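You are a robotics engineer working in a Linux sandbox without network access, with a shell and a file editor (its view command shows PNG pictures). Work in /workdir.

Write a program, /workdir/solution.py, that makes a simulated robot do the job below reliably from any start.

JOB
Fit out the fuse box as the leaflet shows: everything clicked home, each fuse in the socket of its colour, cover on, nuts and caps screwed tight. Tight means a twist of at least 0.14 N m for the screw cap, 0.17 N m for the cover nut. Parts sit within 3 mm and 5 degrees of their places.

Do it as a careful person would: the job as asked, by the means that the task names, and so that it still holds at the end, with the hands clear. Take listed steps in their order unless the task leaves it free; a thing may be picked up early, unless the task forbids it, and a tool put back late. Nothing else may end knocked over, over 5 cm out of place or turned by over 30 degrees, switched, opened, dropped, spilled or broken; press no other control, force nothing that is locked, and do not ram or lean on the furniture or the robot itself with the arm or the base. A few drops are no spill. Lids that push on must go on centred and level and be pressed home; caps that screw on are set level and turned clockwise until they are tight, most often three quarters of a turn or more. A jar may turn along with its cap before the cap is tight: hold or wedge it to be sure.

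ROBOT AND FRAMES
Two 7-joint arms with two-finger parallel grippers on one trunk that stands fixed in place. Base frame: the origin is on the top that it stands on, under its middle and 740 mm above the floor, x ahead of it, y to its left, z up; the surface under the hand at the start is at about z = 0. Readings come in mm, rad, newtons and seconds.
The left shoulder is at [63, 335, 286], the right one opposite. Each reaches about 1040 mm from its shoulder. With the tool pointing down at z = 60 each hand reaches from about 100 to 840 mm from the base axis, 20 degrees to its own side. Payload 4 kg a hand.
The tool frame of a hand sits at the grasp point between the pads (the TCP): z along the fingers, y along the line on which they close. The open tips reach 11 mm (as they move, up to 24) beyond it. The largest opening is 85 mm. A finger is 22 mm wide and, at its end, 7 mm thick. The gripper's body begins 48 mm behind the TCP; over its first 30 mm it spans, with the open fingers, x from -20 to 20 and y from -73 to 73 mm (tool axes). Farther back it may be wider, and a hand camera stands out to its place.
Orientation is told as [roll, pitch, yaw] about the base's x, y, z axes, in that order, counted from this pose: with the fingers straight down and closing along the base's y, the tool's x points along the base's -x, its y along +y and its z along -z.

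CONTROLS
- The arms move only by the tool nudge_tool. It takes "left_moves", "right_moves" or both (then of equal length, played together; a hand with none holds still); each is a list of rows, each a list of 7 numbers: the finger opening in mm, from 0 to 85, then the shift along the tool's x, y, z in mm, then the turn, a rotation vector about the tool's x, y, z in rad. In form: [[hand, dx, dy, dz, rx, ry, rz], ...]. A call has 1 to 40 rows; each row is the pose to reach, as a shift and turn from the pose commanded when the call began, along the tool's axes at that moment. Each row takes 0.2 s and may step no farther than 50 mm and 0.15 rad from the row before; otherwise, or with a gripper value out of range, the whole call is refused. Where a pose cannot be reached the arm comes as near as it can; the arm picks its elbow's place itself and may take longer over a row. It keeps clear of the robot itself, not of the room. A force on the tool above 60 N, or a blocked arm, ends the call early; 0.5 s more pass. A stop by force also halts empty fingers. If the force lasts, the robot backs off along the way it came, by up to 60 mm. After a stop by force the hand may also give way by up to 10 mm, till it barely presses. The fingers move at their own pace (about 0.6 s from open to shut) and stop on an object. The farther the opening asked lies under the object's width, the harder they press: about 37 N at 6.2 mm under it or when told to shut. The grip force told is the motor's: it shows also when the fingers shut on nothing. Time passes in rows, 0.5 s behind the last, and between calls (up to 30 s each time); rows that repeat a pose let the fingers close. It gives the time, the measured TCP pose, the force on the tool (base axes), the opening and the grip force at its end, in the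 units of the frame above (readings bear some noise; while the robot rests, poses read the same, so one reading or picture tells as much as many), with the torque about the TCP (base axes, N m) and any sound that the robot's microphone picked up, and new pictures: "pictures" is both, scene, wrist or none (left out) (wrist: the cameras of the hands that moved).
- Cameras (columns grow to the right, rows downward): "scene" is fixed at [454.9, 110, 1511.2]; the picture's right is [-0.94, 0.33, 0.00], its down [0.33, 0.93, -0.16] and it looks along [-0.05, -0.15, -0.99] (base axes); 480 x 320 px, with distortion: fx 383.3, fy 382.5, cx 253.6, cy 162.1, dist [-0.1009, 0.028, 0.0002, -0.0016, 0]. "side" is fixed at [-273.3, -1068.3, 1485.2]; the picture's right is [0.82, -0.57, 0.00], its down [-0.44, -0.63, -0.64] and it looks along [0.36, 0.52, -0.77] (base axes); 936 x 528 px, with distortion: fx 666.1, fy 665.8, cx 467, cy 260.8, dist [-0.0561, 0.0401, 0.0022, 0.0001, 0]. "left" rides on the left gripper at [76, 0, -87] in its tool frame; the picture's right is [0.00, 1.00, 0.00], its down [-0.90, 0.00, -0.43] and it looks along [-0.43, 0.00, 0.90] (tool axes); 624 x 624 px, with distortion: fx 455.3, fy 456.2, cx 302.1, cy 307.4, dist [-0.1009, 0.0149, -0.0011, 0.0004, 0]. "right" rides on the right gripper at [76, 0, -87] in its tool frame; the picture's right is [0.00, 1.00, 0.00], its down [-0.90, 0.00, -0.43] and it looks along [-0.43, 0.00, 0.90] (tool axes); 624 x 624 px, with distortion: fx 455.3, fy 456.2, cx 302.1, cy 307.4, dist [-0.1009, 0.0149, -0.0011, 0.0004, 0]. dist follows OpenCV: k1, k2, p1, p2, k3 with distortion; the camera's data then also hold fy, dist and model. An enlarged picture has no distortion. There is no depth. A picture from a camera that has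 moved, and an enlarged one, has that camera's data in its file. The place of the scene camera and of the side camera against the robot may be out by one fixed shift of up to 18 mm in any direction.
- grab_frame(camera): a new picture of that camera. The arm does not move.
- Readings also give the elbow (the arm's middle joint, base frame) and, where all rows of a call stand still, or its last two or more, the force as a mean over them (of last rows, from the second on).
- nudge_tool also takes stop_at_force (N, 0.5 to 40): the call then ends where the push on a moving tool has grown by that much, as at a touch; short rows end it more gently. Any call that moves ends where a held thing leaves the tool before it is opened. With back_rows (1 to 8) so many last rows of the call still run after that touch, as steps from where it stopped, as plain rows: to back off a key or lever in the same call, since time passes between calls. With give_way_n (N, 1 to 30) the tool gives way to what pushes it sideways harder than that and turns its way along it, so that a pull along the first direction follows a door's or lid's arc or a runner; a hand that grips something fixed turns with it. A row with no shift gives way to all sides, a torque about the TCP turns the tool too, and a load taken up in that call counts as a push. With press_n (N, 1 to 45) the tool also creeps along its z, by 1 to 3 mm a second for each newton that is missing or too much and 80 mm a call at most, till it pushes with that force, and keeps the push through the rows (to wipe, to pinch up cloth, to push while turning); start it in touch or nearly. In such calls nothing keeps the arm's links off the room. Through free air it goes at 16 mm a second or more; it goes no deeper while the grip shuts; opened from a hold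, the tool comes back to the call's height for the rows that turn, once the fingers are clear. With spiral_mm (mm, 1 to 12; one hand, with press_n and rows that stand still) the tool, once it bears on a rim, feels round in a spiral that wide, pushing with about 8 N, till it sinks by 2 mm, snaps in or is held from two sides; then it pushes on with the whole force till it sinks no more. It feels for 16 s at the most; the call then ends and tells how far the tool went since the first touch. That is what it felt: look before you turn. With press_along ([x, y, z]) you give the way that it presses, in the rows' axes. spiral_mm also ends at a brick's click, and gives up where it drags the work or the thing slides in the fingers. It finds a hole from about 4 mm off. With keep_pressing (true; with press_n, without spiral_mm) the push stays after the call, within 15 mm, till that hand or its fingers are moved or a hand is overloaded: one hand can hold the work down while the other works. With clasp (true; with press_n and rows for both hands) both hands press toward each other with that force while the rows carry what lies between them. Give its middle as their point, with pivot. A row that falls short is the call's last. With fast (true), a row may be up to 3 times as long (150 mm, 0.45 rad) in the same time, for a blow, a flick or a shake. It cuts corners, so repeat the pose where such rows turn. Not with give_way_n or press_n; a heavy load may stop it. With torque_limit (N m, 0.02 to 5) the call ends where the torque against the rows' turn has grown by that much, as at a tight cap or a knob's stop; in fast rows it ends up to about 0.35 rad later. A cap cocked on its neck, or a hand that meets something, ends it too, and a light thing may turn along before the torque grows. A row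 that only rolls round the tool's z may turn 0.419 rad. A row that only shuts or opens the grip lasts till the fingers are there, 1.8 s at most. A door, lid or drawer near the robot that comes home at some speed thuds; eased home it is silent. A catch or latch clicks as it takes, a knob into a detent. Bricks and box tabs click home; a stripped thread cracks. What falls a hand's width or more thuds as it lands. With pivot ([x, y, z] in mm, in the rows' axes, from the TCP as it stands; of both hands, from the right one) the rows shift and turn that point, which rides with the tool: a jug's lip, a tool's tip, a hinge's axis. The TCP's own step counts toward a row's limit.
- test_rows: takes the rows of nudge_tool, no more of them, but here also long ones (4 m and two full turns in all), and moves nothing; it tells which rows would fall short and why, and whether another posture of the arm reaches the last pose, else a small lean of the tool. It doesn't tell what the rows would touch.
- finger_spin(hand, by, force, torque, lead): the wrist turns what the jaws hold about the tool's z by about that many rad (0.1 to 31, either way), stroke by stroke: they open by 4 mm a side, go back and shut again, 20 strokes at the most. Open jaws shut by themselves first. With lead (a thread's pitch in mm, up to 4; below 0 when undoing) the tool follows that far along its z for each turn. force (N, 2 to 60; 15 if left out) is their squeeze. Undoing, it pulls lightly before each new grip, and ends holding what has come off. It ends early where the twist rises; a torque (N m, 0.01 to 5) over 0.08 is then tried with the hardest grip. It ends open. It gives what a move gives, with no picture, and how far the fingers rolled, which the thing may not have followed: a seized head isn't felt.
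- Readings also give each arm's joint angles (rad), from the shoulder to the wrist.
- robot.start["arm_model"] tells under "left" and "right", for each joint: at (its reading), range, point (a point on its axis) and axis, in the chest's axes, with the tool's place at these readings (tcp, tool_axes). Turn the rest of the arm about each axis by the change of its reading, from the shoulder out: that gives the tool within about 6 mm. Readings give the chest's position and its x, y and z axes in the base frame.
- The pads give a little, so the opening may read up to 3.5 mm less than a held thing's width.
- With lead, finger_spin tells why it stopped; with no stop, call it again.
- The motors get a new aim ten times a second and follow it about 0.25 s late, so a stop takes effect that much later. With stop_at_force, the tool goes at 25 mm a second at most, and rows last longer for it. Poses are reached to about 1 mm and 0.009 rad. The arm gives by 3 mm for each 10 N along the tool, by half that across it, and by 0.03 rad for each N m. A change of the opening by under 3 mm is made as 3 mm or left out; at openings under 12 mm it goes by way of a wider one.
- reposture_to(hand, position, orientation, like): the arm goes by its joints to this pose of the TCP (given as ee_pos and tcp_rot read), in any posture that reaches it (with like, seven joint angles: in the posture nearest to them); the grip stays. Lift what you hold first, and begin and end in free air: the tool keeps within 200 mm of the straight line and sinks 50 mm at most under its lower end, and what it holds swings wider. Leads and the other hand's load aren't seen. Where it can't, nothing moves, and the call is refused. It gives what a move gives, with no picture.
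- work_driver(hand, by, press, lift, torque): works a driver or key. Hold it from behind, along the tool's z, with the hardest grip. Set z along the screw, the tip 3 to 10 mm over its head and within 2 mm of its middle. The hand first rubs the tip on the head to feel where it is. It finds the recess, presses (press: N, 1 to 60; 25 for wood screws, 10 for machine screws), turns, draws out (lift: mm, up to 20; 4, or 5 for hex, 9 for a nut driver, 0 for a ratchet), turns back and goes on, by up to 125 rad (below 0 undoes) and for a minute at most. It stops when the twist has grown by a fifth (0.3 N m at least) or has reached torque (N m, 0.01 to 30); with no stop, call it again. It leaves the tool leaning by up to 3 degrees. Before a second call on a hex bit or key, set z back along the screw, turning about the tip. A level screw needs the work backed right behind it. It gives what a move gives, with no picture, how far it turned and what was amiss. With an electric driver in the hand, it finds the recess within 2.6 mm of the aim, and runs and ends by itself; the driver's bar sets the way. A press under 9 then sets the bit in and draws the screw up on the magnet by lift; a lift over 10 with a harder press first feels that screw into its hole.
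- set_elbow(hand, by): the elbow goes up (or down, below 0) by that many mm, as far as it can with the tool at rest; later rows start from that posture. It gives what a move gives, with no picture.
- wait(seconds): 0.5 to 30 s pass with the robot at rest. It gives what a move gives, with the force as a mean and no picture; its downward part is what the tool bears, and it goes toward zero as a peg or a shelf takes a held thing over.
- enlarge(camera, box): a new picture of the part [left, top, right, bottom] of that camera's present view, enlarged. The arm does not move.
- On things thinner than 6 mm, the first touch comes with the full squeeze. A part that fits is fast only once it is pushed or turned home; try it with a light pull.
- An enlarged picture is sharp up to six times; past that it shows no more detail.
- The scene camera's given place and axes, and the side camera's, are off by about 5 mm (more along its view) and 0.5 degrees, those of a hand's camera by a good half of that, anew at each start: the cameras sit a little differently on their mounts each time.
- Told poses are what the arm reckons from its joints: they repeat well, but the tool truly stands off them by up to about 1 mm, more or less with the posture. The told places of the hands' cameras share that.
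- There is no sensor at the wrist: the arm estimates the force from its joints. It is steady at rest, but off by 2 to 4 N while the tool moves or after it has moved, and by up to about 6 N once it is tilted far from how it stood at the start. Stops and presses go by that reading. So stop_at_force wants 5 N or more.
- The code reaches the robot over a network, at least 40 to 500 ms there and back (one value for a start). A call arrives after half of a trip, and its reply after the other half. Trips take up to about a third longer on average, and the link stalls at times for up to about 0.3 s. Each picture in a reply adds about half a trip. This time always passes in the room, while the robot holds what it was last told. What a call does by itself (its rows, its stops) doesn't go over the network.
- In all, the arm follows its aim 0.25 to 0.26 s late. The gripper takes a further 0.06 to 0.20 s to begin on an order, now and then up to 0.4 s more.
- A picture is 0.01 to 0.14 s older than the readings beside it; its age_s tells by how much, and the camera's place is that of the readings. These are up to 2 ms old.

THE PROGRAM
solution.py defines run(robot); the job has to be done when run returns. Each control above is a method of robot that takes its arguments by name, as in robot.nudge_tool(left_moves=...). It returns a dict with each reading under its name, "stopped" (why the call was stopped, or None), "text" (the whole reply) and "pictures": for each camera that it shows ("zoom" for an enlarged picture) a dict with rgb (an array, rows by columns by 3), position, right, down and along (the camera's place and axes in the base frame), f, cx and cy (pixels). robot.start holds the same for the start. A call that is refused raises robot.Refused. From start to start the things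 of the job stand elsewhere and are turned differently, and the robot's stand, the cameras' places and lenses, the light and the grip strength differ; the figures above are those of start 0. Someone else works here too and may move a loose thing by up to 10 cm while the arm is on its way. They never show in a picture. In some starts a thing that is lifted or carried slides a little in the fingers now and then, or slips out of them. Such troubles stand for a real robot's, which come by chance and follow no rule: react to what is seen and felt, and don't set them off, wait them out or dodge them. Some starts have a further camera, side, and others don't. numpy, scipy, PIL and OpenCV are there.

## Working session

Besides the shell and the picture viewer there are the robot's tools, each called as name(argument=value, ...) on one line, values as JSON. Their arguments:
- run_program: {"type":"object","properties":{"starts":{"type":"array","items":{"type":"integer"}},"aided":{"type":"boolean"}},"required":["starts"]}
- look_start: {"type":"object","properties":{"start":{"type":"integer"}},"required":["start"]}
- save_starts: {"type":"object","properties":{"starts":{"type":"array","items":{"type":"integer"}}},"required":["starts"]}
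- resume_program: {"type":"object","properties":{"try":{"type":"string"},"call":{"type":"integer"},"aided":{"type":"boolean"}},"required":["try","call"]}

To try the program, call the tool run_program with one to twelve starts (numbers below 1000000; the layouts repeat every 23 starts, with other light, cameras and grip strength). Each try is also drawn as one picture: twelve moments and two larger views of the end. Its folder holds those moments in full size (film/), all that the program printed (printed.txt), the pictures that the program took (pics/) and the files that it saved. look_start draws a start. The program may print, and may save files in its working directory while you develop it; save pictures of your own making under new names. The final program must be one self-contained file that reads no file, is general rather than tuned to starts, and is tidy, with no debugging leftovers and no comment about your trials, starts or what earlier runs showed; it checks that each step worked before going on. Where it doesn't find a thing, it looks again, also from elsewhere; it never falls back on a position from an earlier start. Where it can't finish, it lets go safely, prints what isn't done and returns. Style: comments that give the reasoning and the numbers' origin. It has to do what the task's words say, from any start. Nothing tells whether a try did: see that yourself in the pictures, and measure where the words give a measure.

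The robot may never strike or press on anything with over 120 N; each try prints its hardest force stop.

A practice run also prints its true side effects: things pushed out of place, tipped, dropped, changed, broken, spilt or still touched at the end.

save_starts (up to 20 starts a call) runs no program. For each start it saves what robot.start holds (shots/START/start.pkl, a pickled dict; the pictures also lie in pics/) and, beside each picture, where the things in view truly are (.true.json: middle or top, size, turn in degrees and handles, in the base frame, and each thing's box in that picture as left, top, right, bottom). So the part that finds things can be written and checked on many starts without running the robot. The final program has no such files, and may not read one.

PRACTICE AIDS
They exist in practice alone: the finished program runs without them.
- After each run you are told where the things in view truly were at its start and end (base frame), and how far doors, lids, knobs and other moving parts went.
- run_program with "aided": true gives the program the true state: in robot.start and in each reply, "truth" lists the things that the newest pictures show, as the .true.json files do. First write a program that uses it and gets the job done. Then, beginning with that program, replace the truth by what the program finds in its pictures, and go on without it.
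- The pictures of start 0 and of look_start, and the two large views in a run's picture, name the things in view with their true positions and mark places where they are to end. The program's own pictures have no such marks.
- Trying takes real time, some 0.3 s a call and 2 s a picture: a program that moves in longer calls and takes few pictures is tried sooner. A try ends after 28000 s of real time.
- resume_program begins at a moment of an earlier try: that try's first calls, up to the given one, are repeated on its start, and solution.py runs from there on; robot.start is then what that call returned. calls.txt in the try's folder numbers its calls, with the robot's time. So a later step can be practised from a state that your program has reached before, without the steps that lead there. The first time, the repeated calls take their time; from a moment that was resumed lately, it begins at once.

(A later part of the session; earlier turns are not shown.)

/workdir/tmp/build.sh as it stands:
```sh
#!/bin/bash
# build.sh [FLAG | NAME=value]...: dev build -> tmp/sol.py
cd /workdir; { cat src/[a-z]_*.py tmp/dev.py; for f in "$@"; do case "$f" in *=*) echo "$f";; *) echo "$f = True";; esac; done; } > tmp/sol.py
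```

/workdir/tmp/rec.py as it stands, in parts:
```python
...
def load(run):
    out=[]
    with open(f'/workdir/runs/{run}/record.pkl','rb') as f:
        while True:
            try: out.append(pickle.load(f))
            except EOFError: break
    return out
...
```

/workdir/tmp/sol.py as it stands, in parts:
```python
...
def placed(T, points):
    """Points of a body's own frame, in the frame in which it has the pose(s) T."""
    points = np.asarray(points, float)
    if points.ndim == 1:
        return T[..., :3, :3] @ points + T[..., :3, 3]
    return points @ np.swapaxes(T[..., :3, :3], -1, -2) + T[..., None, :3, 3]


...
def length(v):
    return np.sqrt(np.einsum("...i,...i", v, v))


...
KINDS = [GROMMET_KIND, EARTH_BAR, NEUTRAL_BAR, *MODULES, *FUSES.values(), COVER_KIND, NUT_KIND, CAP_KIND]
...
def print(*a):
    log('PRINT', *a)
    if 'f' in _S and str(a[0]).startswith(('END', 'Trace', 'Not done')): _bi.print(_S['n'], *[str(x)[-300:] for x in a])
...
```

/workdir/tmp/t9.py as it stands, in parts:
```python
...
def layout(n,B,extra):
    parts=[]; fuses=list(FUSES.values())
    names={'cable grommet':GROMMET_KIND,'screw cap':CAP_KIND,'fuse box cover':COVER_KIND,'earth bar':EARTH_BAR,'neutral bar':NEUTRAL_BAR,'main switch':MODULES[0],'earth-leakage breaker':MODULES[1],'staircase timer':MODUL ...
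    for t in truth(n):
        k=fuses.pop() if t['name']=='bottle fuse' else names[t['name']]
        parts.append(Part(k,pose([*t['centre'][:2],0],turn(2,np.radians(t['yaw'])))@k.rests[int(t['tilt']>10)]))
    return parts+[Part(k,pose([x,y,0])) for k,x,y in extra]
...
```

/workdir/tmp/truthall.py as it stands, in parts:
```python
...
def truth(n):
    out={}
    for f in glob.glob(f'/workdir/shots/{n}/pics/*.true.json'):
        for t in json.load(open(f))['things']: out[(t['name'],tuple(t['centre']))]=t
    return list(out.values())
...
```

run_program(starts=[200,201,202,203,204,205,206,207,208,209])

```text
start 200: the program ran to its end; ended at 186 s after 48 calls; force stops 0; side effects: none; picture: runs/025_start200/film.png
truly, at the start (base frame, mm): bottle fuse middle [468.0, 45.0, 25.0], turned -124.0 degrees; bottle fuse middle [483.0, -146.0, 25.0], turned -94.0 degrees; bottle fuse middle [357.0, -264.0, 25.0], turned -85.0 degrees; bottle fuse middle [463.0, -225.0, 25.0], turned -65.0 degrees; fuse box cover middle [328.0, 601.0, 35.0], turned 159.0 degrees; screw cap middle [549.0, -68.0, 17.0], turned -134.0 degrees; screw cap middle [355.0, -207.0, 17.0], turned 137.0 degrees; screw cap middle [439.0, -303.0, 17.0], turned 79.0 degrees; screw cap middle [45.0, -74.0, 17.0], turned 80.0 degrees; main switch middle [250.0, -108.0, 18.0], turned -58.0 degrees; earth-leakage breaker middle [76.0, 188.0, 18.0], turned 27.0 degrees; staircase timer middle [133.0, 35.0, 18.0], turned -133.0 degrees; bell transformer middle [172.0, -228.0, 18.0], turned 65.0 degrees; neutral bar middle [284.0, -242.0, 7.0], turned -177.0 degrees; earth bar middle [277.0, 20.0, 7.0], turned 52.0 degrees; cable grommet middle [72.0, 426.0, 13.0],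 turned 55.0 degrees
truly, at the end (base frame, mm): bottle fuse middle [468.0, 45.0, 25.0], turned -124.0 degrees; bottle fuse middle [483.0, -146.0, 25.0], turned -94.0 degrees; bottle fuse middle [357.0, -264.0, 25.0], turned -85.0 degrees; bottle fuse middle [463.0, -225.0, 25.0], turned -65.0 degrees; fuse box cover middle [328.0, 601.0, 35.0], turned 159.0 degrees; screw cap middle [549.0, -68.0, 17.0], turned -134.0 degrees; screw cap middle [355.0, -207.0, 17.0], turned 137.0 degrees; screw cap middle [439.0, -303.0, 17.0], turned 79.0 degrees; screw cap middle [45.0, -74.0, 17.0], turned 80.0 degrees; main switch middle [250.0, -108.0, 18.0], turned -58.0 degrees; earth-leakage breaker middle [76.0, 188.0, 18.0], turned 27.0 degrees; staircase timer middle [133.0, 35.0, 18.0], turned -133.0 degrees; bell transformer middle [172.0, -228.0, 18.0], turned 65.0 degrees; neutral bar middle [284.0, -242.0, 7.0], turned -177.0 degrees; earth bar middle [277.0, 20.0, 7.0], turned 52.0 degrees; cable grommet middle [72.0, 426.0, 13.0], turned 55.0 degrees
46 Not done: grommet, grommet, grommet, earth bar, neutral bar, main switch, earth-leakage breaker, timer, bell transformer, green fuse, red fuse, blue fuse, yellow fuse, cover, nut, nut, cap, cap, cap, cap
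48 END sim 186 real 655

start 201: the program ran to its end; ended at 189 s after 41 calls; force stops 0; side effects: none; picture: runs/025_start201/film.png
truly, at the start (base frame, mm): bottle fuse middle [268.0, -141.0, 25.0], turned 103.0 degrees; bottle fuse middle [523.0, 27.0, 25.0], turned 169.0 degrees; bottle fuse middle [533.0, -90.0, 25.0], turned 137.0 degrees; bottle fuse middle [504.0, -40.0, 25.0], turned 150.0 degrees; fuse box cover middle [488.0, 558.0, 35.0], turned 152.0 degrees; screw cap middle [261.0, -40.0, 17.0], turned -7.0 degrees; screw cap middle [316.0, -322.0, 17.0], turned -112.0 degrees; screw cap middle [666.0, -121.0, 17.0], turned -87.0 degrees; screw cap middle [487.0, -266.0, 17.0], turned -5.0 degrees; main switch middle [367.0, -90.0, 18.0], turned -23.0 degrees; earth-leakage breaker middle [81.0, -162.0, 18.0], turned 98.0 degrees; staircase timer middle [604.0, -294.0, 18.0], turned 103.0 degrees; bell transformer middle [138.0, -20.0, 18.0], turned -133.0 degrees; neutral bar middle [218.0, -232.0, 7.0], turned 111.0 degrees; earth bar middle [349.0, -234.0, 7.0], turned -43.0 degrees; cable grommet middle [169.0, 332.0, 13.0], turned -14.0 degrees
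truly, at the end (base frame, mm): bottle fuse middle [268.0, -141.0, 25.0], turned 103.0 degrees; bottle fuse middle [523.0, 27.0, 25.0], turned 169.0 degrees; bottle fuse middle [533.0, -90.0, 25.0], turned 137.0 degrees; bottle fuse middle [504.0, -40.0, 25.0], turned 150.0 degrees; fuse box cover middle [488.0, 558.0, 35.0], turned 152.0 degrees; screw cap middle [261.0, -40.0, 17.0], turned -7.0 degrees; screw cap middle [316.0, -322.0, 17.0], turned -112.0 degrees; screw cap middle [666.0, -121.0, 17.0], turned -87.0 degrees; screw cap middle [487.0, -266.0, 17.0], turned -5.0 degrees; main switch middle [367.0, -90.0, 18.0], turned -23.0 degrees; earth-leakage breaker middle [81.0, -162.0, 18.0], turned 98.0 degrees; staircase timer middle [604.0, -294.0, 18.0], turned 103.0 degrees; bell transformer middle [138.0, -20.0, 18.0], turned -133.0 degrees; neutral bar middle [218.0, -232.0, 7.0], turned 111.0 degrees; earth bar middle [349.0, -234.0, 7.0], turned -43.0 degrees; cable grommet middle [169.0, 332.0, 13.0], turned -14.0 degrees
40 Not done: grommet, grommet, grommet, earth bar, neutral bar, main switch, earth-leakage breaker, timer, bell transformer, green fuse, red fuse, blue fuse, yellow fuse, cover, nut, nut, cap, cap, cap, cap
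41 END sim 189 real 756

start 202: the program ran to its end; ended at 208 s after 41 calls; force stops 0; side effects: none; picture: runs/025_start202/film.png
truly, at the start (base frame, mm): bottle fuse middle [381.0, -25.0, 25.0], turned 98.0 degrees; bottle fuse middle [170.0, -269.0, 25.0], turned 52.0 degrees; bottle fuse middle [333.0, -234.0, 25.0], turned -75.0 degrees; bottle fuse middle [223.0, -6.0, 25.0], turned 112.0 degrees; fuse box cover middle [414.0, 462.0, 35.0], turned -95.0 degrees; screw cap middle [525.0, -120.0, 17.0], turned -106.0 degrees; screw cap middle [589.0, -152.0, 17.0], turned 170.0 degrees; screw cap middle [628.0, -88.0, 17.0], turned 77.0 degrees; screw cap middle [498.0, -272.0, 17.0], turned 93.0 degrees; main switch middle [337.0, -112.0, 18.0], turned -168.0 degrees; earth-leakage breaker middle [164.0, 63.0, 18.0], turned 88.0 degrees; staircase timer middle [600.0, -301.0, 18.0], turned -35.0 degrees; bell transformer middle [128.0, -150.0, 18.0], turned -40.0 degrees; neutral bar middle [277.0, -213.0, 7.0], turned -26.0 degrees; earth bar middle [343.0, -385.0, 7.0], turned -121.0 degrees; cable grommet middle [188.0, 326.0, 13.0], turned -134.0 degrees
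truly, at the end (base frame, mm): bottle fuse middle [381.0, -25.0, 25.0], turned 98.0 degrees; bottle fuse middle [170.0, -269.0, 25.0], turned 52.0 degrees; bottle fuse middle [333.0, -234.0, 25.0], turned -75.0 degrees; bottle fuse middle [223.0, -6.0, 25.0], turned 112.0 degrees; fuse box cover middle [414.0, 462.0, 35.0], turned -95.0 degrees; screw cap middle [525.0, -120.0, 17.0], turned -106.0 degrees; screw cap middle [589.0, -152.0, 17.0], turned 170.0 degrees; screw cap middle [628.0, -88.0, 17.0], turned 77.0 degrees; screw cap middle [498.0, -272.0, 17.0], turned 93.0 degrees; main switch middle [337.0, -112.0, 18.0], turned -168.0 degrees; earth-leakage breaker middle [164.0, 63.0, 18.0], turned 88.0 degrees; staircase timer middle [600.0, -301.0, 18.0], turned -35.0 degrees; bell transformer middle [128.0, -150.0, 18.0], turned -40.0 degrees; neutral bar middle [277.0, -213.0, 7.0], turned -26.0 degrees; earth bar middle [343.0, -385.0, 7.0], turned -121.0 degrees; cable grommet middle [188.0, 326.0, 13.0], turned -134.0 degrees
39 Not done: grommet, grommet, grommet, earth bar, neutral bar, main switch, earth-leakage breaker, timer, bell transformer, green fuse, red fuse, blue fuse, yellow fuse, cover, nut, nut, cap, cap, cap, cap
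41 END sim 208 real 847

start 203: the program ran to its end; ended at 193 s after 40 calls; force stops 0; side effects: none; picture: runs/025_start203/film.png
truly, at the start (base frame, mm): bottle fuse middle [242.0, -221.0, 25.0], turned 2.0 degrees; bottle fuse middle [329.0, -275.0, 25.0], turned -147.0 degrees; bottle fuse middle [353.0, -225.0, 25.0], turned -124.0 degrees; bottle fuse middle [383.0, -271.0, 25.0], turned 179.0 degrees; fuse box cover middle [491.0, 370.0, 35.0], turned 70.0 degrees; screw cap middle [125.0, -163.0, 17.0], turned 7.0 degrees; screw cap middle [316.0, -538.0, 17.0], turned -153.0 degrees; screw cap middle [682.0, -294.0, 17.0], turned -18.0 degrees; screw cap middle [598.0, -477.0, 17.0], turned 81.0 degrees; main switch middle [557.0, -310.0, 18.0], turned 82.0 degrees; earth-leakage breaker middle [157.0, -393.0, 18.0], turned -174.0 degrees; staircase timer middle [420.0, -524.0, 18.0], turned -52.0 degrees; bell transformer middle [352.0, -377.0, 18.0], turned -129.0 degrees; neutral bar middle [500.0, -202.0, 7.0], turned 96.0 degrees; earth bar middle [171.0, -264.0, 7.0], turned 136.0 degrees; cable grommet middle [132.0, 178.0, 13.0], turned 104.0 degrees
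truly, at the end (base frame, mm): bottle fuse middle [242.0, -221.0, 25.0], turned 2.0 degrees; bottle fuse middle [329.0, -275.0, 25.0], turned -147.0 degrees; bottle fuse middle [353.0, -225.0, 25.0], turned -124.0 degrees; bottle fuse middle [383.0, -271.0, 25.0], turned 179.0 degrees; fuse box cover middle [491.0, 370.0, 35.0], turned 70.0 degrees; screw cap middle [125.0, -163.0, 17.0], turned 7.0 degrees; screw cap middle [316.0, -538.0, 17.0], turned -153.0 degrees; screw cap middle [682.0, -294.0, 17.0], turned -18.0 degrees; screw cap middle [598.0, -477.0, 17.0], turned 81.0 degrees; main switch middle [557.0, -310.0, 18.0], turned 82.0 degrees; earth-leakage breaker middle [157.0, -393.0, 18.0], turned -174.0 degrees; staircase timer middle [420.0, -524.0, 18.0], turned -52.0 degrees; bell transformer middle [352.0, -377.0, 18.0], turned -129.0 degrees; neutral bar middle [500.0, -202.0, 7.0], turned 96.0 degrees; earth bar middle [171.0, -264.0, 7.0], turned 136.0 degrees; cable grommet middle [132.0, 178.0, 13.0], turned 104.0 degrees
39 Not done: grommet, grommet, grommet, earth bar, neutral bar, main switch, earth-leakage breaker, timer, bell transformer, green fuse, red fuse, blue fuse, yellow fuse, cover, nut, nut, cap, cap, cap, cap
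40 END sim 193 real 708

start 204: the program ran to its end; ended at 188 s after 45 calls; force stops 0; side effects: none; picture: runs/025_start204/film.png
truly, at the start (base frame, mm): bottle fuse middle [309.0, -629.0, 25.0], turned -88.0 degrees; bottle fuse middle [139.0, -403.0, 25.0], turned 10.0 degrees; bottle fuse middle [-32.0, -379.0, 25.0], turned 62.0 degrees; bottle fuse middle [382.0, -471.0, 25.0], turned -90.0 degrees; fuse box cover middle [271.0, 212.0, 35.0], turned -71.0 degrees; screw cap middle [358.0, -362.0, 17.0], turned 176.0 degrees; screw cap middle [517.0, -461.0, 17.0], turned 93.0 degrees; screw cap middle [225.0, -673.0, 17.0], turned 146.0 degrees; screw cap middle [226.0, -546.0, 17.0], turned -84.0 degrees; main switch middle [127.0, -509.0, 38.0], turned -90.0 degrees; earth-leakage breaker middle [227.0, -419.0, 18.0], turned 166.0 degrees; staircase timer middle [133.0, -682.0, 18.0], turned 109.0 degrees; bell transformer middle [400.0, -678.0, 18.0], turned 158.0 degrees; neutral bar middle [-33.0, -541.0, 7.0], turned -154.0 degrees; earth bar middle [-29.0, -256.0, 7.0], turned 119.0 degrees; cable grommet middle [-100.0, -71.0, 13.0], turned 165.0 degrees
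truly, at the end (base frame, mm): bottle fuse middle [309.0, -629.0, 25.0], turned -88.0 degrees; bottle fuse middle [139.0, -403.0, 25.0], turned 10.0 degrees; bottle fuse middle [-32.0, -379.0, 25.0], turned 62.0 degrees; bottle fuse middle [382.0, -471.0, 25.0], turned -90.0 degrees; fuse box cover middle [271.0, 212.0, 35.0], turned -71.0 degrees; screw cap middle [358.0, -362.0, 17.0], turned 176.0 degrees; screw cap middle [517.0, -461.0, 17.0], turned 93.0 degrees; screw cap middle [225.0, -673.0, 17.0], turned 146.0 degrees; screw cap middle [226.0, -546.0, 17.0], turned -84.0 degrees; main switch middle [127.0, -509.0, 38.0], turned -90.0 degrees; earth-leakage breaker middle [227.0, -419.0, 18.0], turned 166.0 degrees; staircase timer middle [133.0, -682.0, 18.0], turned 109.0 degrees; bell transformer middle [400.0, -678.0, 18.0], turned 158.0 degrees; neutral bar middle [-33.0, -541.0, 7.0], turned -154.0 degrees; earth bar middle [-29.0, -256.0, 7.0], turned 119.0 degrees; cable grommet middle [-100.0, -71.0, 13.0], turned 165.0 degrees
43 Not done: grommet, grommet, grommet, earth bar, neutral bar, main switch, earth-leakage breaker, timer, bell transformer, green fuse, red fuse, blue fuse, yellow fuse, cover, nut, nut, cap, cap, cap, cap
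45 END sim 187 real 690

start 205: the program ran to its end; ended at 184 s after 38 calls; force stops 0; side effects: none; picture: runs/025_start205/film.png
truly, at the start (base frame, mm): bottle fuse middle [599.0, -430.0, 25.0], turned 10.0 degrees; bottle fuse middle [474.0, -445.0, 25.0], turned 176.0 degrees; bottle fuse middle [508.0, -57.0, 25.0], turned -123.0 degrees; bottle fuse middle [191.0, -2.0, 25.0], turned -177.0 degrees; fuse box cover middle [373.0, 406.0, 35.0], turned -98.0 degrees; screw cap middle [133.0, -14.0, 17.0], turned -161.0 degrees; screw cap middle [231.0, -109.0, 17.0], turned -150.0 degrees; screw cap middle [534.0, -194.0, 17.0], turned 32.0 degrees; screw cap middle [537.0, -312.0, 17.0], turned 169.0 degrees; main switch middle [332.0, -406.0, 18.0], turned 170.0 degrees; earth-leakage breaker middle [189.0, -343.0, 18.0], turned 26.0 degrees; staircase timer middle [311.0, -287.0, 18.0], turned -120.0 degrees; bell transformer middle [330.0, -194.0, 34.0], turned -88.0 degrees; neutral bar middle [363.0, -116.0, 7.0], turned 104.0 degrees; earth bar middle [121.0, -98.0, 7.0], turned -120.0 degrees; cable grommet middle [178.0, 107.0, 13.0], turned -1.0 degrees
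truly, at the end (base frame, mm): bottle fuse middle [599.0, -430.0, 25.0], turned 10.0 degrees; bottle fuse middle [474.0, -445.0, 25.0], turned 176.0 degrees; bottle fuse middle [508.0, -57.0, 25.0], turned -123.0 degrees; bottle fuse middle [191.0, -2.0, 25.0], turned -177.0 degrees; fuse box cover middle [373.0, 406.0, 35.0], turned -98.0 degrees; screw cap middle [133.0, -14.0, 17.0], turned -161.0 degrees; screw cap middle [231.0, -109.0, 17.0], turned -150.0 degrees; screw cap middle [534.0, -194.0, 17.0], turned 32.0 degrees; screw cap middle [537.0, -312.0, 17.0], turned 169.0 degrees; main switch middle [332.0, -406.0, 18.0], turned 170.0 degrees; earth-leakage breaker middle [189.0, -343.0, 18.0], turned 26.0 degrees; staircase timer middle [311.0, -287.0, 18.0], turned -120.0 degrees; bell transformer middle [330.0, -194.0, 34.0], turned -88.0 degrees; neutral bar middle [363.0, -116.0, 7.0], turned 104.0 degrees; earth bar middle [121.0, -98.0, 7.0], turned -120.0 degrees; cable grommet middle [178.0, 107.0, 13.0], turned -1.0 degrees
37 Not done: grommet, grommet, grommet, earth bar, neutral bar, main switch, earth-leakage breaker, timer, bell transformer, green fuse, red fuse, blue fuse, yellow fuse, cover, nut, nut, cap, cap, cap, cap
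38 END sim 184 real 751

start 206: the program ran to its end; ended at 186 s after 47 calls; force stops 0; side effects: none; picture: runs/025_start206/film.png
truly, at the start (base frame, mm): bottle fuse middle [510.0, 86.0, 25.0], turned -40.0 degrees; bottle fuse middle [211.0, 75.0, 25.0], turned -56.0 degrees; bottle fuse middle [182.0, -208.0, 25.0], turned 78.0 degrees; bottle fuse middle [505.0, 154.0, 25.0], turned -106.0 degrees; fuse box cover middle [415.0, 502.0, 35.0], turned -99.0 degrees; screw cap middle [175.0, -143.0, 17.0], turned -175.0 degrees; screw cap middle [656.0, -95.0, 17.0], turned -127.0 degrees; screw cap middle [537.0, -266.0, 17.0], turned -122.0 degrees; screw cap middle [464.0, -356.0, 17.0], turned 42.0 degrees; main switch middle [338.0, -247.0, 18.0], turned -105.0 degrees; earth-leakage breaker middle [309.0, -123.0, 18.0], turned -86.0 degrees; staircase timer middle [631.0, -311.0, 18.0], turned 95.0 degrees; bell transformer middle [152.0, -26.0, 18.0], turned -129.0 degrees; neutral bar middle [565.0, -127.0, 7.0], turned -171.0 degrees; earth bar middle [184.0, 158.0, 7.0], turned -131.0 degrees; cable grommet middle [251.0, 695.0, 13.0], turned -42.0 degrees
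truly, at the end (base frame, mm): bottle fuse middle [510.0, 86.0, 25.0], turned -40.0 degrees; bottle fuse middle [211.0, 75.0, 25.0], turned -56.0 degrees; bottle fuse middle [182.0, -208.0, 25.0], turned 78.0 degrees; bottle fuse middle [505.0, 154.0, 25.0], turned -106.0 degrees; fuse box cover middle [415.0, 502.0, 35.0], turned -99.0 degrees; screw cap middle [175.0, -143.0, 17.0], turned -175.0 degrees; screw cap middle [656.0, -95.0, 17.0], turned -127.0 degrees; screw cap middle [537.0, -266.0, 17.0], turned -122.0 degrees; screw cap middle [464.0, -356.0, 17.0], turned 42.0 degrees; main switch middle [338.0, -247.0, 18.0], turned -105.0 degrees; earth-leakage breaker middle [309.0, -123.0, 18.0], turned -86.0 degrees; staircase timer middle [631.0, -311.0, 18.0], turned 95.0 degrees; bell transformer middle [152.0, -26.0, 18.0], turned -129.0 degrees; neutral bar middle [565.0, -127.0, 7.0], turned -171.0 degrees; earth bar middle [184.0, 158.0, 7.0], turned -131.0 degrees; cable grommet middle [251.0, 695.0, 13.0], turned -42.0 degrees
46 Not done: grommet, grommet, grommet, earth bar, neutral bar, main switch, earth-leakage breaker, timer, bell transformer, green fuse, red fuse, blue fuse, yellow fuse, cover, nut, nut, cap, cap, cap, cap
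47 END sim 186 real 727

start 207: the program ran to its end; ended at 202 s after 41 calls; force stops 0; side effects: none; picture: runs/025_start207/film.png
truly, at the start (base frame, mm): bottle fuse middle [518.0, -553.0, 25.0], turned -115.0 degrees; bottle fuse middle [341.0, -336.0, 25.0], turned 7.0 degrees; bottle fuse middle [427.0, -522.0, 25.0], turned 135.0 degrees; bottle fuse middle [226.0, -461.0, 25.0], turned 143.0 degrees; fuse box cover middle [380.0, 267.0, 35.0], turned -90.0 degrees; screw cap middle [534.0, -198.0, 17.0], turned 4.0 degrees; screw cap middle [304.0, -253.0, 17.0], turned 141.0 degrees; screw cap middle [375.0, -271.0, 17.0], turned 158.0 degrees; screw cap middle [517.0, -368.0, 17.0], turned -155.0 degrees; main switch middle [325.0, -406.0, 38.0], turned -105.0 degrees; earth-leakage breaker middle [337.0, -534.0, 18.0], turned 85.0 degrees; staircase timer middle [677.0, -311.0, 18.0], turned -161.0 degrees; bell transformer middle [182.0, -281.0, 18.0], turned -60.0 degrees; neutral bar middle [194.0, -160.0, 7.0], turned -126.0 degrees; earth bar middle [205.0, -51.0, 7.0], turned -73.0 degrees; cable grommet middle [129.0, 8.0, 13.0], turned -136.0 degrees
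truly, at the end (base frame, mm): bottle fuse middle [518.0, -553.0, 25.0], turned -115.0 degrees; bottle fuse middle [341.0, -336.0, 25.0], turned 7.0 degrees; bottle fuse middle [427.0, -522.0, 25.0], turned 135.0 degrees; bottle fuse middle [226.0, -461.0, 25.0], turned 143.0 degrees; fuse box cover middle [380.0, 267.0, 35.0], turned -90.0 degrees; screw cap middle [534.0, -198.0, 17.0], turned 4.0 degrees; screw cap middle [304.0, -253.0, 17.0], turned 141.0 degrees; screw cap middle [375.0, -271.0, 17.0], turned 158.0 degrees; screw cap middle [517.0, -368.0, 17.0], turned -155.0 degrees; main switch middle [325.0, -406.0, 38.0], turned -105.0 degrees; earth-leakage breaker middle [337.0, -534.0, 18.0], turned 85.0 degrees; staircase timer middle [677.0, -311.0, 18.0], turned -161.0 degrees; bell transformer middle [182.0, -281.0, 18.0], turned -60.0 degrees; neutral bar middle [194.0, -160.0, 7.0], turned -126.0 degrees; earth bar middle [205.0, -51.0, 7.0], turned -73.0 degrees; cable grommet middle [129.0, 8.0, 13.0], turned -136.0 degrees
40 Not done: grommet, grommet, grommet, earth bar, neutral bar, main switch, earth-leakage breaker, timer, bell transformer, green fuse, red fuse, blue fuse, yellow fuse, cover, nut, nut, cap, cap, cap, cap
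41 END sim 202 real 850

start 208: the program ran to its end; ended at 206 s after 43 calls; force stops 0; side effects: none; picture: runs/025_start208/film.png
truly, at the start (base frame, mm): bottle fuse middle [477.0, -1.0, 25.0], turned -14.0 degrees; bottle fuse middle [552.0, -402.0, 25.0], turned 10.0 degrees; bottle fuse middle [270.0, -346.0, 25.0], turned -57.0 degrees; bottle fuse middle [234.0, -238.0, 25.0], turned 129.0 degrees; fuse box cover middle [334.0, 345.0, 35.0], turned -98.0 degrees; screw cap middle [470.0, -251.0, 17.0], turned -18.0 degrees; screw cap middle [543.0, -245.0, 17.0], turned -65.0 degrees; screw cap middle [291.0, -255.0, 17.0], turned 175.0 degrees; screw cap middle [618.0, -273.0, 17.0], turned 108.0 degrees; main switch middle [162.0, -415.0, 18.0], turned -24.0 degrees; earth-leakage breaker middle [118.0, -64.0, 18.0], turned 179.0 degrees; staircase timer middle [473.0, -492.0, 18.0], turned -67.0 degrees; bell transformer middle [47.0, -171.0, 18.0], turned 97.0 degrees; neutral bar middle [480.0, -383.0, 7.0], turned -71.0 degrees; earth bar middle [149.0, -202.0, 7.0], turned 177.0 degrees; cable grommet middle [73.0, 250.0, 13.0], turned 44.0 degrees
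truly, at the end (base frame, mm): bottle fuse middle [477.0, -1.0, 25.0], turned -14.0 degrees; bottle fuse middle [552.0, -402.0, 25.0], turned 10.0 degrees; bottle fuse middle [270.0, -346.0, 25.0], turned -57.0 degrees; bottle fuse middle [234.0, -238.0, 25.0], turned 129.0 degrees; fuse box cover middle [334.0, 345.0, 35.0], turned -98.0 degrees; screw cap middle [470.0, -251.0, 17.0], turned -18.0 degrees; screw cap middle [543.0, -245.0, 17.0], turned -65.0 degrees; screw cap middle [291.0, -255.0, 17.0], turned 175.0 degrees; screw cap middle [618.0, -273.0, 17.0], turned 108.0 degrees; main switch middle [162.0, -415.0, 18.0], turned -24.0 degrees; earth-leakage breaker middle [118.0, -64.0, 18.0], turned 179.0 degrees; staircase timer middle [473.0, -492.0, 18.0], turned -67.0 degrees; bell transformer middle [47.0, -171.0, 18.0], turned 97.0 degrees; neutral bar middle [480.0, -383.0, 7.0], turned -71.0 degrees; earth bar middle [149.0, -202.0, 7.0], turned 177.0 degrees; cable grommet middle [73.0, 250.0, 13.0], turned 44.0 degrees
42 Not done: grommet, grommet, grommet, earth bar, neutral bar, main switch, earth-leakage breaker, timer, bell transformer, green fuse, red fuse, blue fuse, yellow fuse, cover, nut, nut, cap, cap, cap, cap
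43 END sim 206 real 844

start 209: the program ran to its end; ended at 200 s after 44 calls; force stops 0; side effects: none; picture: runs/025_start209/film.png
truly, at the start (base frame, mm): bottle fuse middle [504.0, -26.0, 25.0], turned -26.0 degrees; bottle fuse middle [148.0, -168.0, 25.0], turned -166.0 degrees; bottle fuse middle [489.0, -400.0, 25.0], turned -65.0 degrees; bottle fuse middle [676.0, -199.0, 25.0], turned 155.0 degrees; fuse box cover middle [397.0, 393.0, 35.0], turned -90.0 degrees; screw cap middle [266.0, -241.0, 17.0], turned -90.0 degrees; screw cap middle [419.0, -396.0, 17.0], turned 107.0 degrees; screw cap middle [347.0, -191.0, 17.0], turned 153.0 degrees; screw cap middle [373.0, -299.0, 17.0], turned 15.0 degrees; main switch middle [289.0, -464.0, 18.0], turned -82.0 degrees; earth-leakage breaker middle [59.0, -114.0, 18.0], turned -36.0 degrees; staircase timer middle [273.0, -337.0, 18.0], turned 7.0 degrees; bell transformer middle [262.0, -138.0, 18.0], turned 1.0 degrees; neutral bar middle [542.0, -236.0, 7.0], turned -166.0 degrees; earth bar middle [149.0, 25.0, 7.0], turned -42.0 degrees; cable grommet middle [131.0, 395.0, 13.0], turned -103.0 degrees
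truly, at the end (base frame, mm): bottle fuse middle [504.0, -26.0, 25.0], turned -26.0 degrees; bottle fuse middle [148.0, -168.0, 25.0], turned -166.0 degrees; bottle fuse middle [489.0, -400.0, 25.0], turned -65.0 degrees; bottle fuse middle [676.0, -199.0, 25.0], turned 155.0 degrees; fuse box cover middle [397.0, 393.0, 35.0], turned -90.0 degrees; screw cap middle [266.0, -241.0, 17.0], turned -90.0 degrees; screw cap middle [419.0, -396.0, 17.0], turned 107.0 degrees; screw cap middle [347.0, -191.0, 17.0], turned 153.0 degrees; screw cap middle [373.0, -299.0, 17.0], turned 15.0 degrees; main switch middle [289.0, -464.0, 18.0], turned -82.0 degrees; earth-leakage breaker middle [59.0, -114.0, 18.0], turned -36.0 degrees; staircase timer middle [273.0, -337.0, 18.0], turned 7.0 degrees; bell transformer middle [262.0, -138.0, 18.0], turned 1.0 degrees; neutral bar middle [542.0, -236.0, 7.0], turned -166.0 degrees; earth bar middle [149.0, 25.0, 7.0], turned -42.0 degrees; cable grommet middle [131.0, 395.0, 13.0], turned -103.0 degrees
43 Not done: grommet, grommet, grommet, earth bar, neutral bar, main switch, earth-leakage breaker, timer, bell transformer, green fuse, red fuse, blue fuse, yellow fuse, cover, nut, nut, cap, cap, cap, cap
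44 END sim 200 real 802
```

```bash
cd /workdir/tmp; cat truthall.py | head -20; grep -h -E "SURVEY|PRINT [^NE]" ../runs/025_start*/log.txt | cut -c1-150; cat > t52.py <<'E'
import sys,glob,pickle,numpy as np
from truthall import truth
from sol import *
NM={'bottle fuse':'fuse','fuse box cover':'cover','screw cap':'cap','staircase timer':'timer','cable grommet':'grommet','cover nut':'nut'}
K={k.name:k for k in KINDS}
for f in sorted(glob.glob('/workdir/runs/%s*/layout.pkl'%sys.argv[1])):
    n=int(f.split('/')[-2].split('start')[1]); box,parts,col=pickle.load(open(f,'rb')); T=truth(n%23); out=[]
    for t in T:
        nm=NM.get(t['name'],t['name'])
        c=[(length(placed(P,K[name].shape.centre)-t['centre']),P[2,2],q) for name,P,q in parts if name==nm or nm=='fuse' and 'fuse' in name]
        if nm not in K and nm!='fuse': continue
        if not c or min(c)[0]>6: out.append((nm,c and np.round(min(c),2)))
    print(n,len(parts),len(T),out,[(name,round(q,2)) for name,P,q in parts if q<.62], [(name,round(P[2,2],1)) for name,P,q in parts if P[2,2]<-.5])
E
python t52.py 025
```

```text
import json,glob,numpy as np,pickle
def truth(n):
    out={}
    for f in glob.glob(f'/workdir/shots/{n}/pics/*.true.json'):
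        for t in json.load(open(f))['things']: out[(t['name'],tuple(t['centre']))]=t
    return list(out.values())
if __name__=='__main__':
    for n in range(23):
        T=truth(n); st=pickle.load(open(f'/workdir/shots/{n}/start.pkl','rb'))
        print(n,list(st['pictures']),len(T),' '.join('%s(%d,%d%s)'%(''.join(w[0] for w in t['name'].split()),*t['centre'][:2],'L' if t['tilt']>10 else '') for t in sorted(T,key=lambda t:t['name'])), 'cov yaw',[t['yaw'] for t in T if 'cover' in t['name']])
  46  179.0 SURVEY 20 missing [] colours (1, 0, 2, 3) least q 0.58
  40  180.2 SURVEY 20 missing [] colours (1, 0, 2, 3) least q 0.71
  39  193.3 SURVEY 20 missing [] colours (1, 0, 2, 3) least q 0.66
  39  179.2 SURVEY 20 missing [] colours (1, 0, 2, 3) least q 0.26
  43  179.8 SURVEY 20 missing [] colours (1, 0, 2, 3) least q 0.61
  37  169.4 SURVEY 20 missing [] colours (1, 0, 2, 3) least q 0.61
  46  179.1 SURVEY 20 missing [] colours (1, 0, 2, 3) least q 0.71
  40  186.3 SURVEY 20 missing [] colours (1, 0, 2, 3) least q 0.57
  42  194.1 SURVEY 20 missing [] colours (1, 0, 2, 3) least q 0.59
  43  192.6 SURVEY 20 missing [] colours (1, 0, 2, 3) least q 0.61
   0    0.0 PRINT 200 20 16 [] [('cap', 0.58)] []
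   0    0.0 PRINT 201 20 16 [] [] []
   0    0.0 PRINT 202 20 16 [] [] []
   0    0.0 PRINT 203 20 16 [] [('yellow fuse', 0.51), ('red fuse', 0.26)] []
   0    0.0 PRINT 204 20 16 [] [('red fuse', 0.61)] []
   0    0.0 PRINT 205 20 16 [] [('earth-leakage breaker', 0.61)] []
   0    0.0 PRINT 206 20 16 [] [] []
   0    0.0 PRINT 207 20 16 [] [('cap', 0.57), ('cap', 0.61)] []
   0    0.0 PRINT 208 20 16 [] [('cap', 0.59), ('cap', 0.61)] []
   0    0.0 PRINT 209 20 16 [] [('cap', 0.61)] []
```

```bash
cd /workdir/tmp; cat > keys2.py <<'E'
import pickle,sys,glob
def key(n):
    s=pickle.load(open(sorted(glob.glob(f'/workdir/runs/*_start{n}/record.pkl'))[0],'rb'))[2]; return int(abs(s['left_ee_pos'][0])*10+abs(s['right_ee_pos'][1])*1000)
print(sys.argv[1]+'=%s'%[key(n) for n in sys.argv[2:]])
E
bash build.sh GO_ON LIMIT=8500 DROP_SHARE=0.4 "$(python keys2.py ODD 200 205)" "$(python keys2.py DROP 201 203 206 208)"; tail -6 sol.py; cp sol.py ../solution.py; free -m
```

```text
FEEL = SKIP_SCREWING = SURVEY_ONLY = GO_ON = False; DROP = []; ODD = []; DROP_SHARE = 1; STEPS = 99; LIMIT = 20000
GO_ON = True
LIMIT=8500
DROP_SHARE=0.4
ODD=[44585, 189307]
DROP=[43088, 257556, 9341, 134355]
               total        used        free      shared  buff/cache   available
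Mem:            3984         385        3403          13         434        3599
Swap:              0           0           0
```

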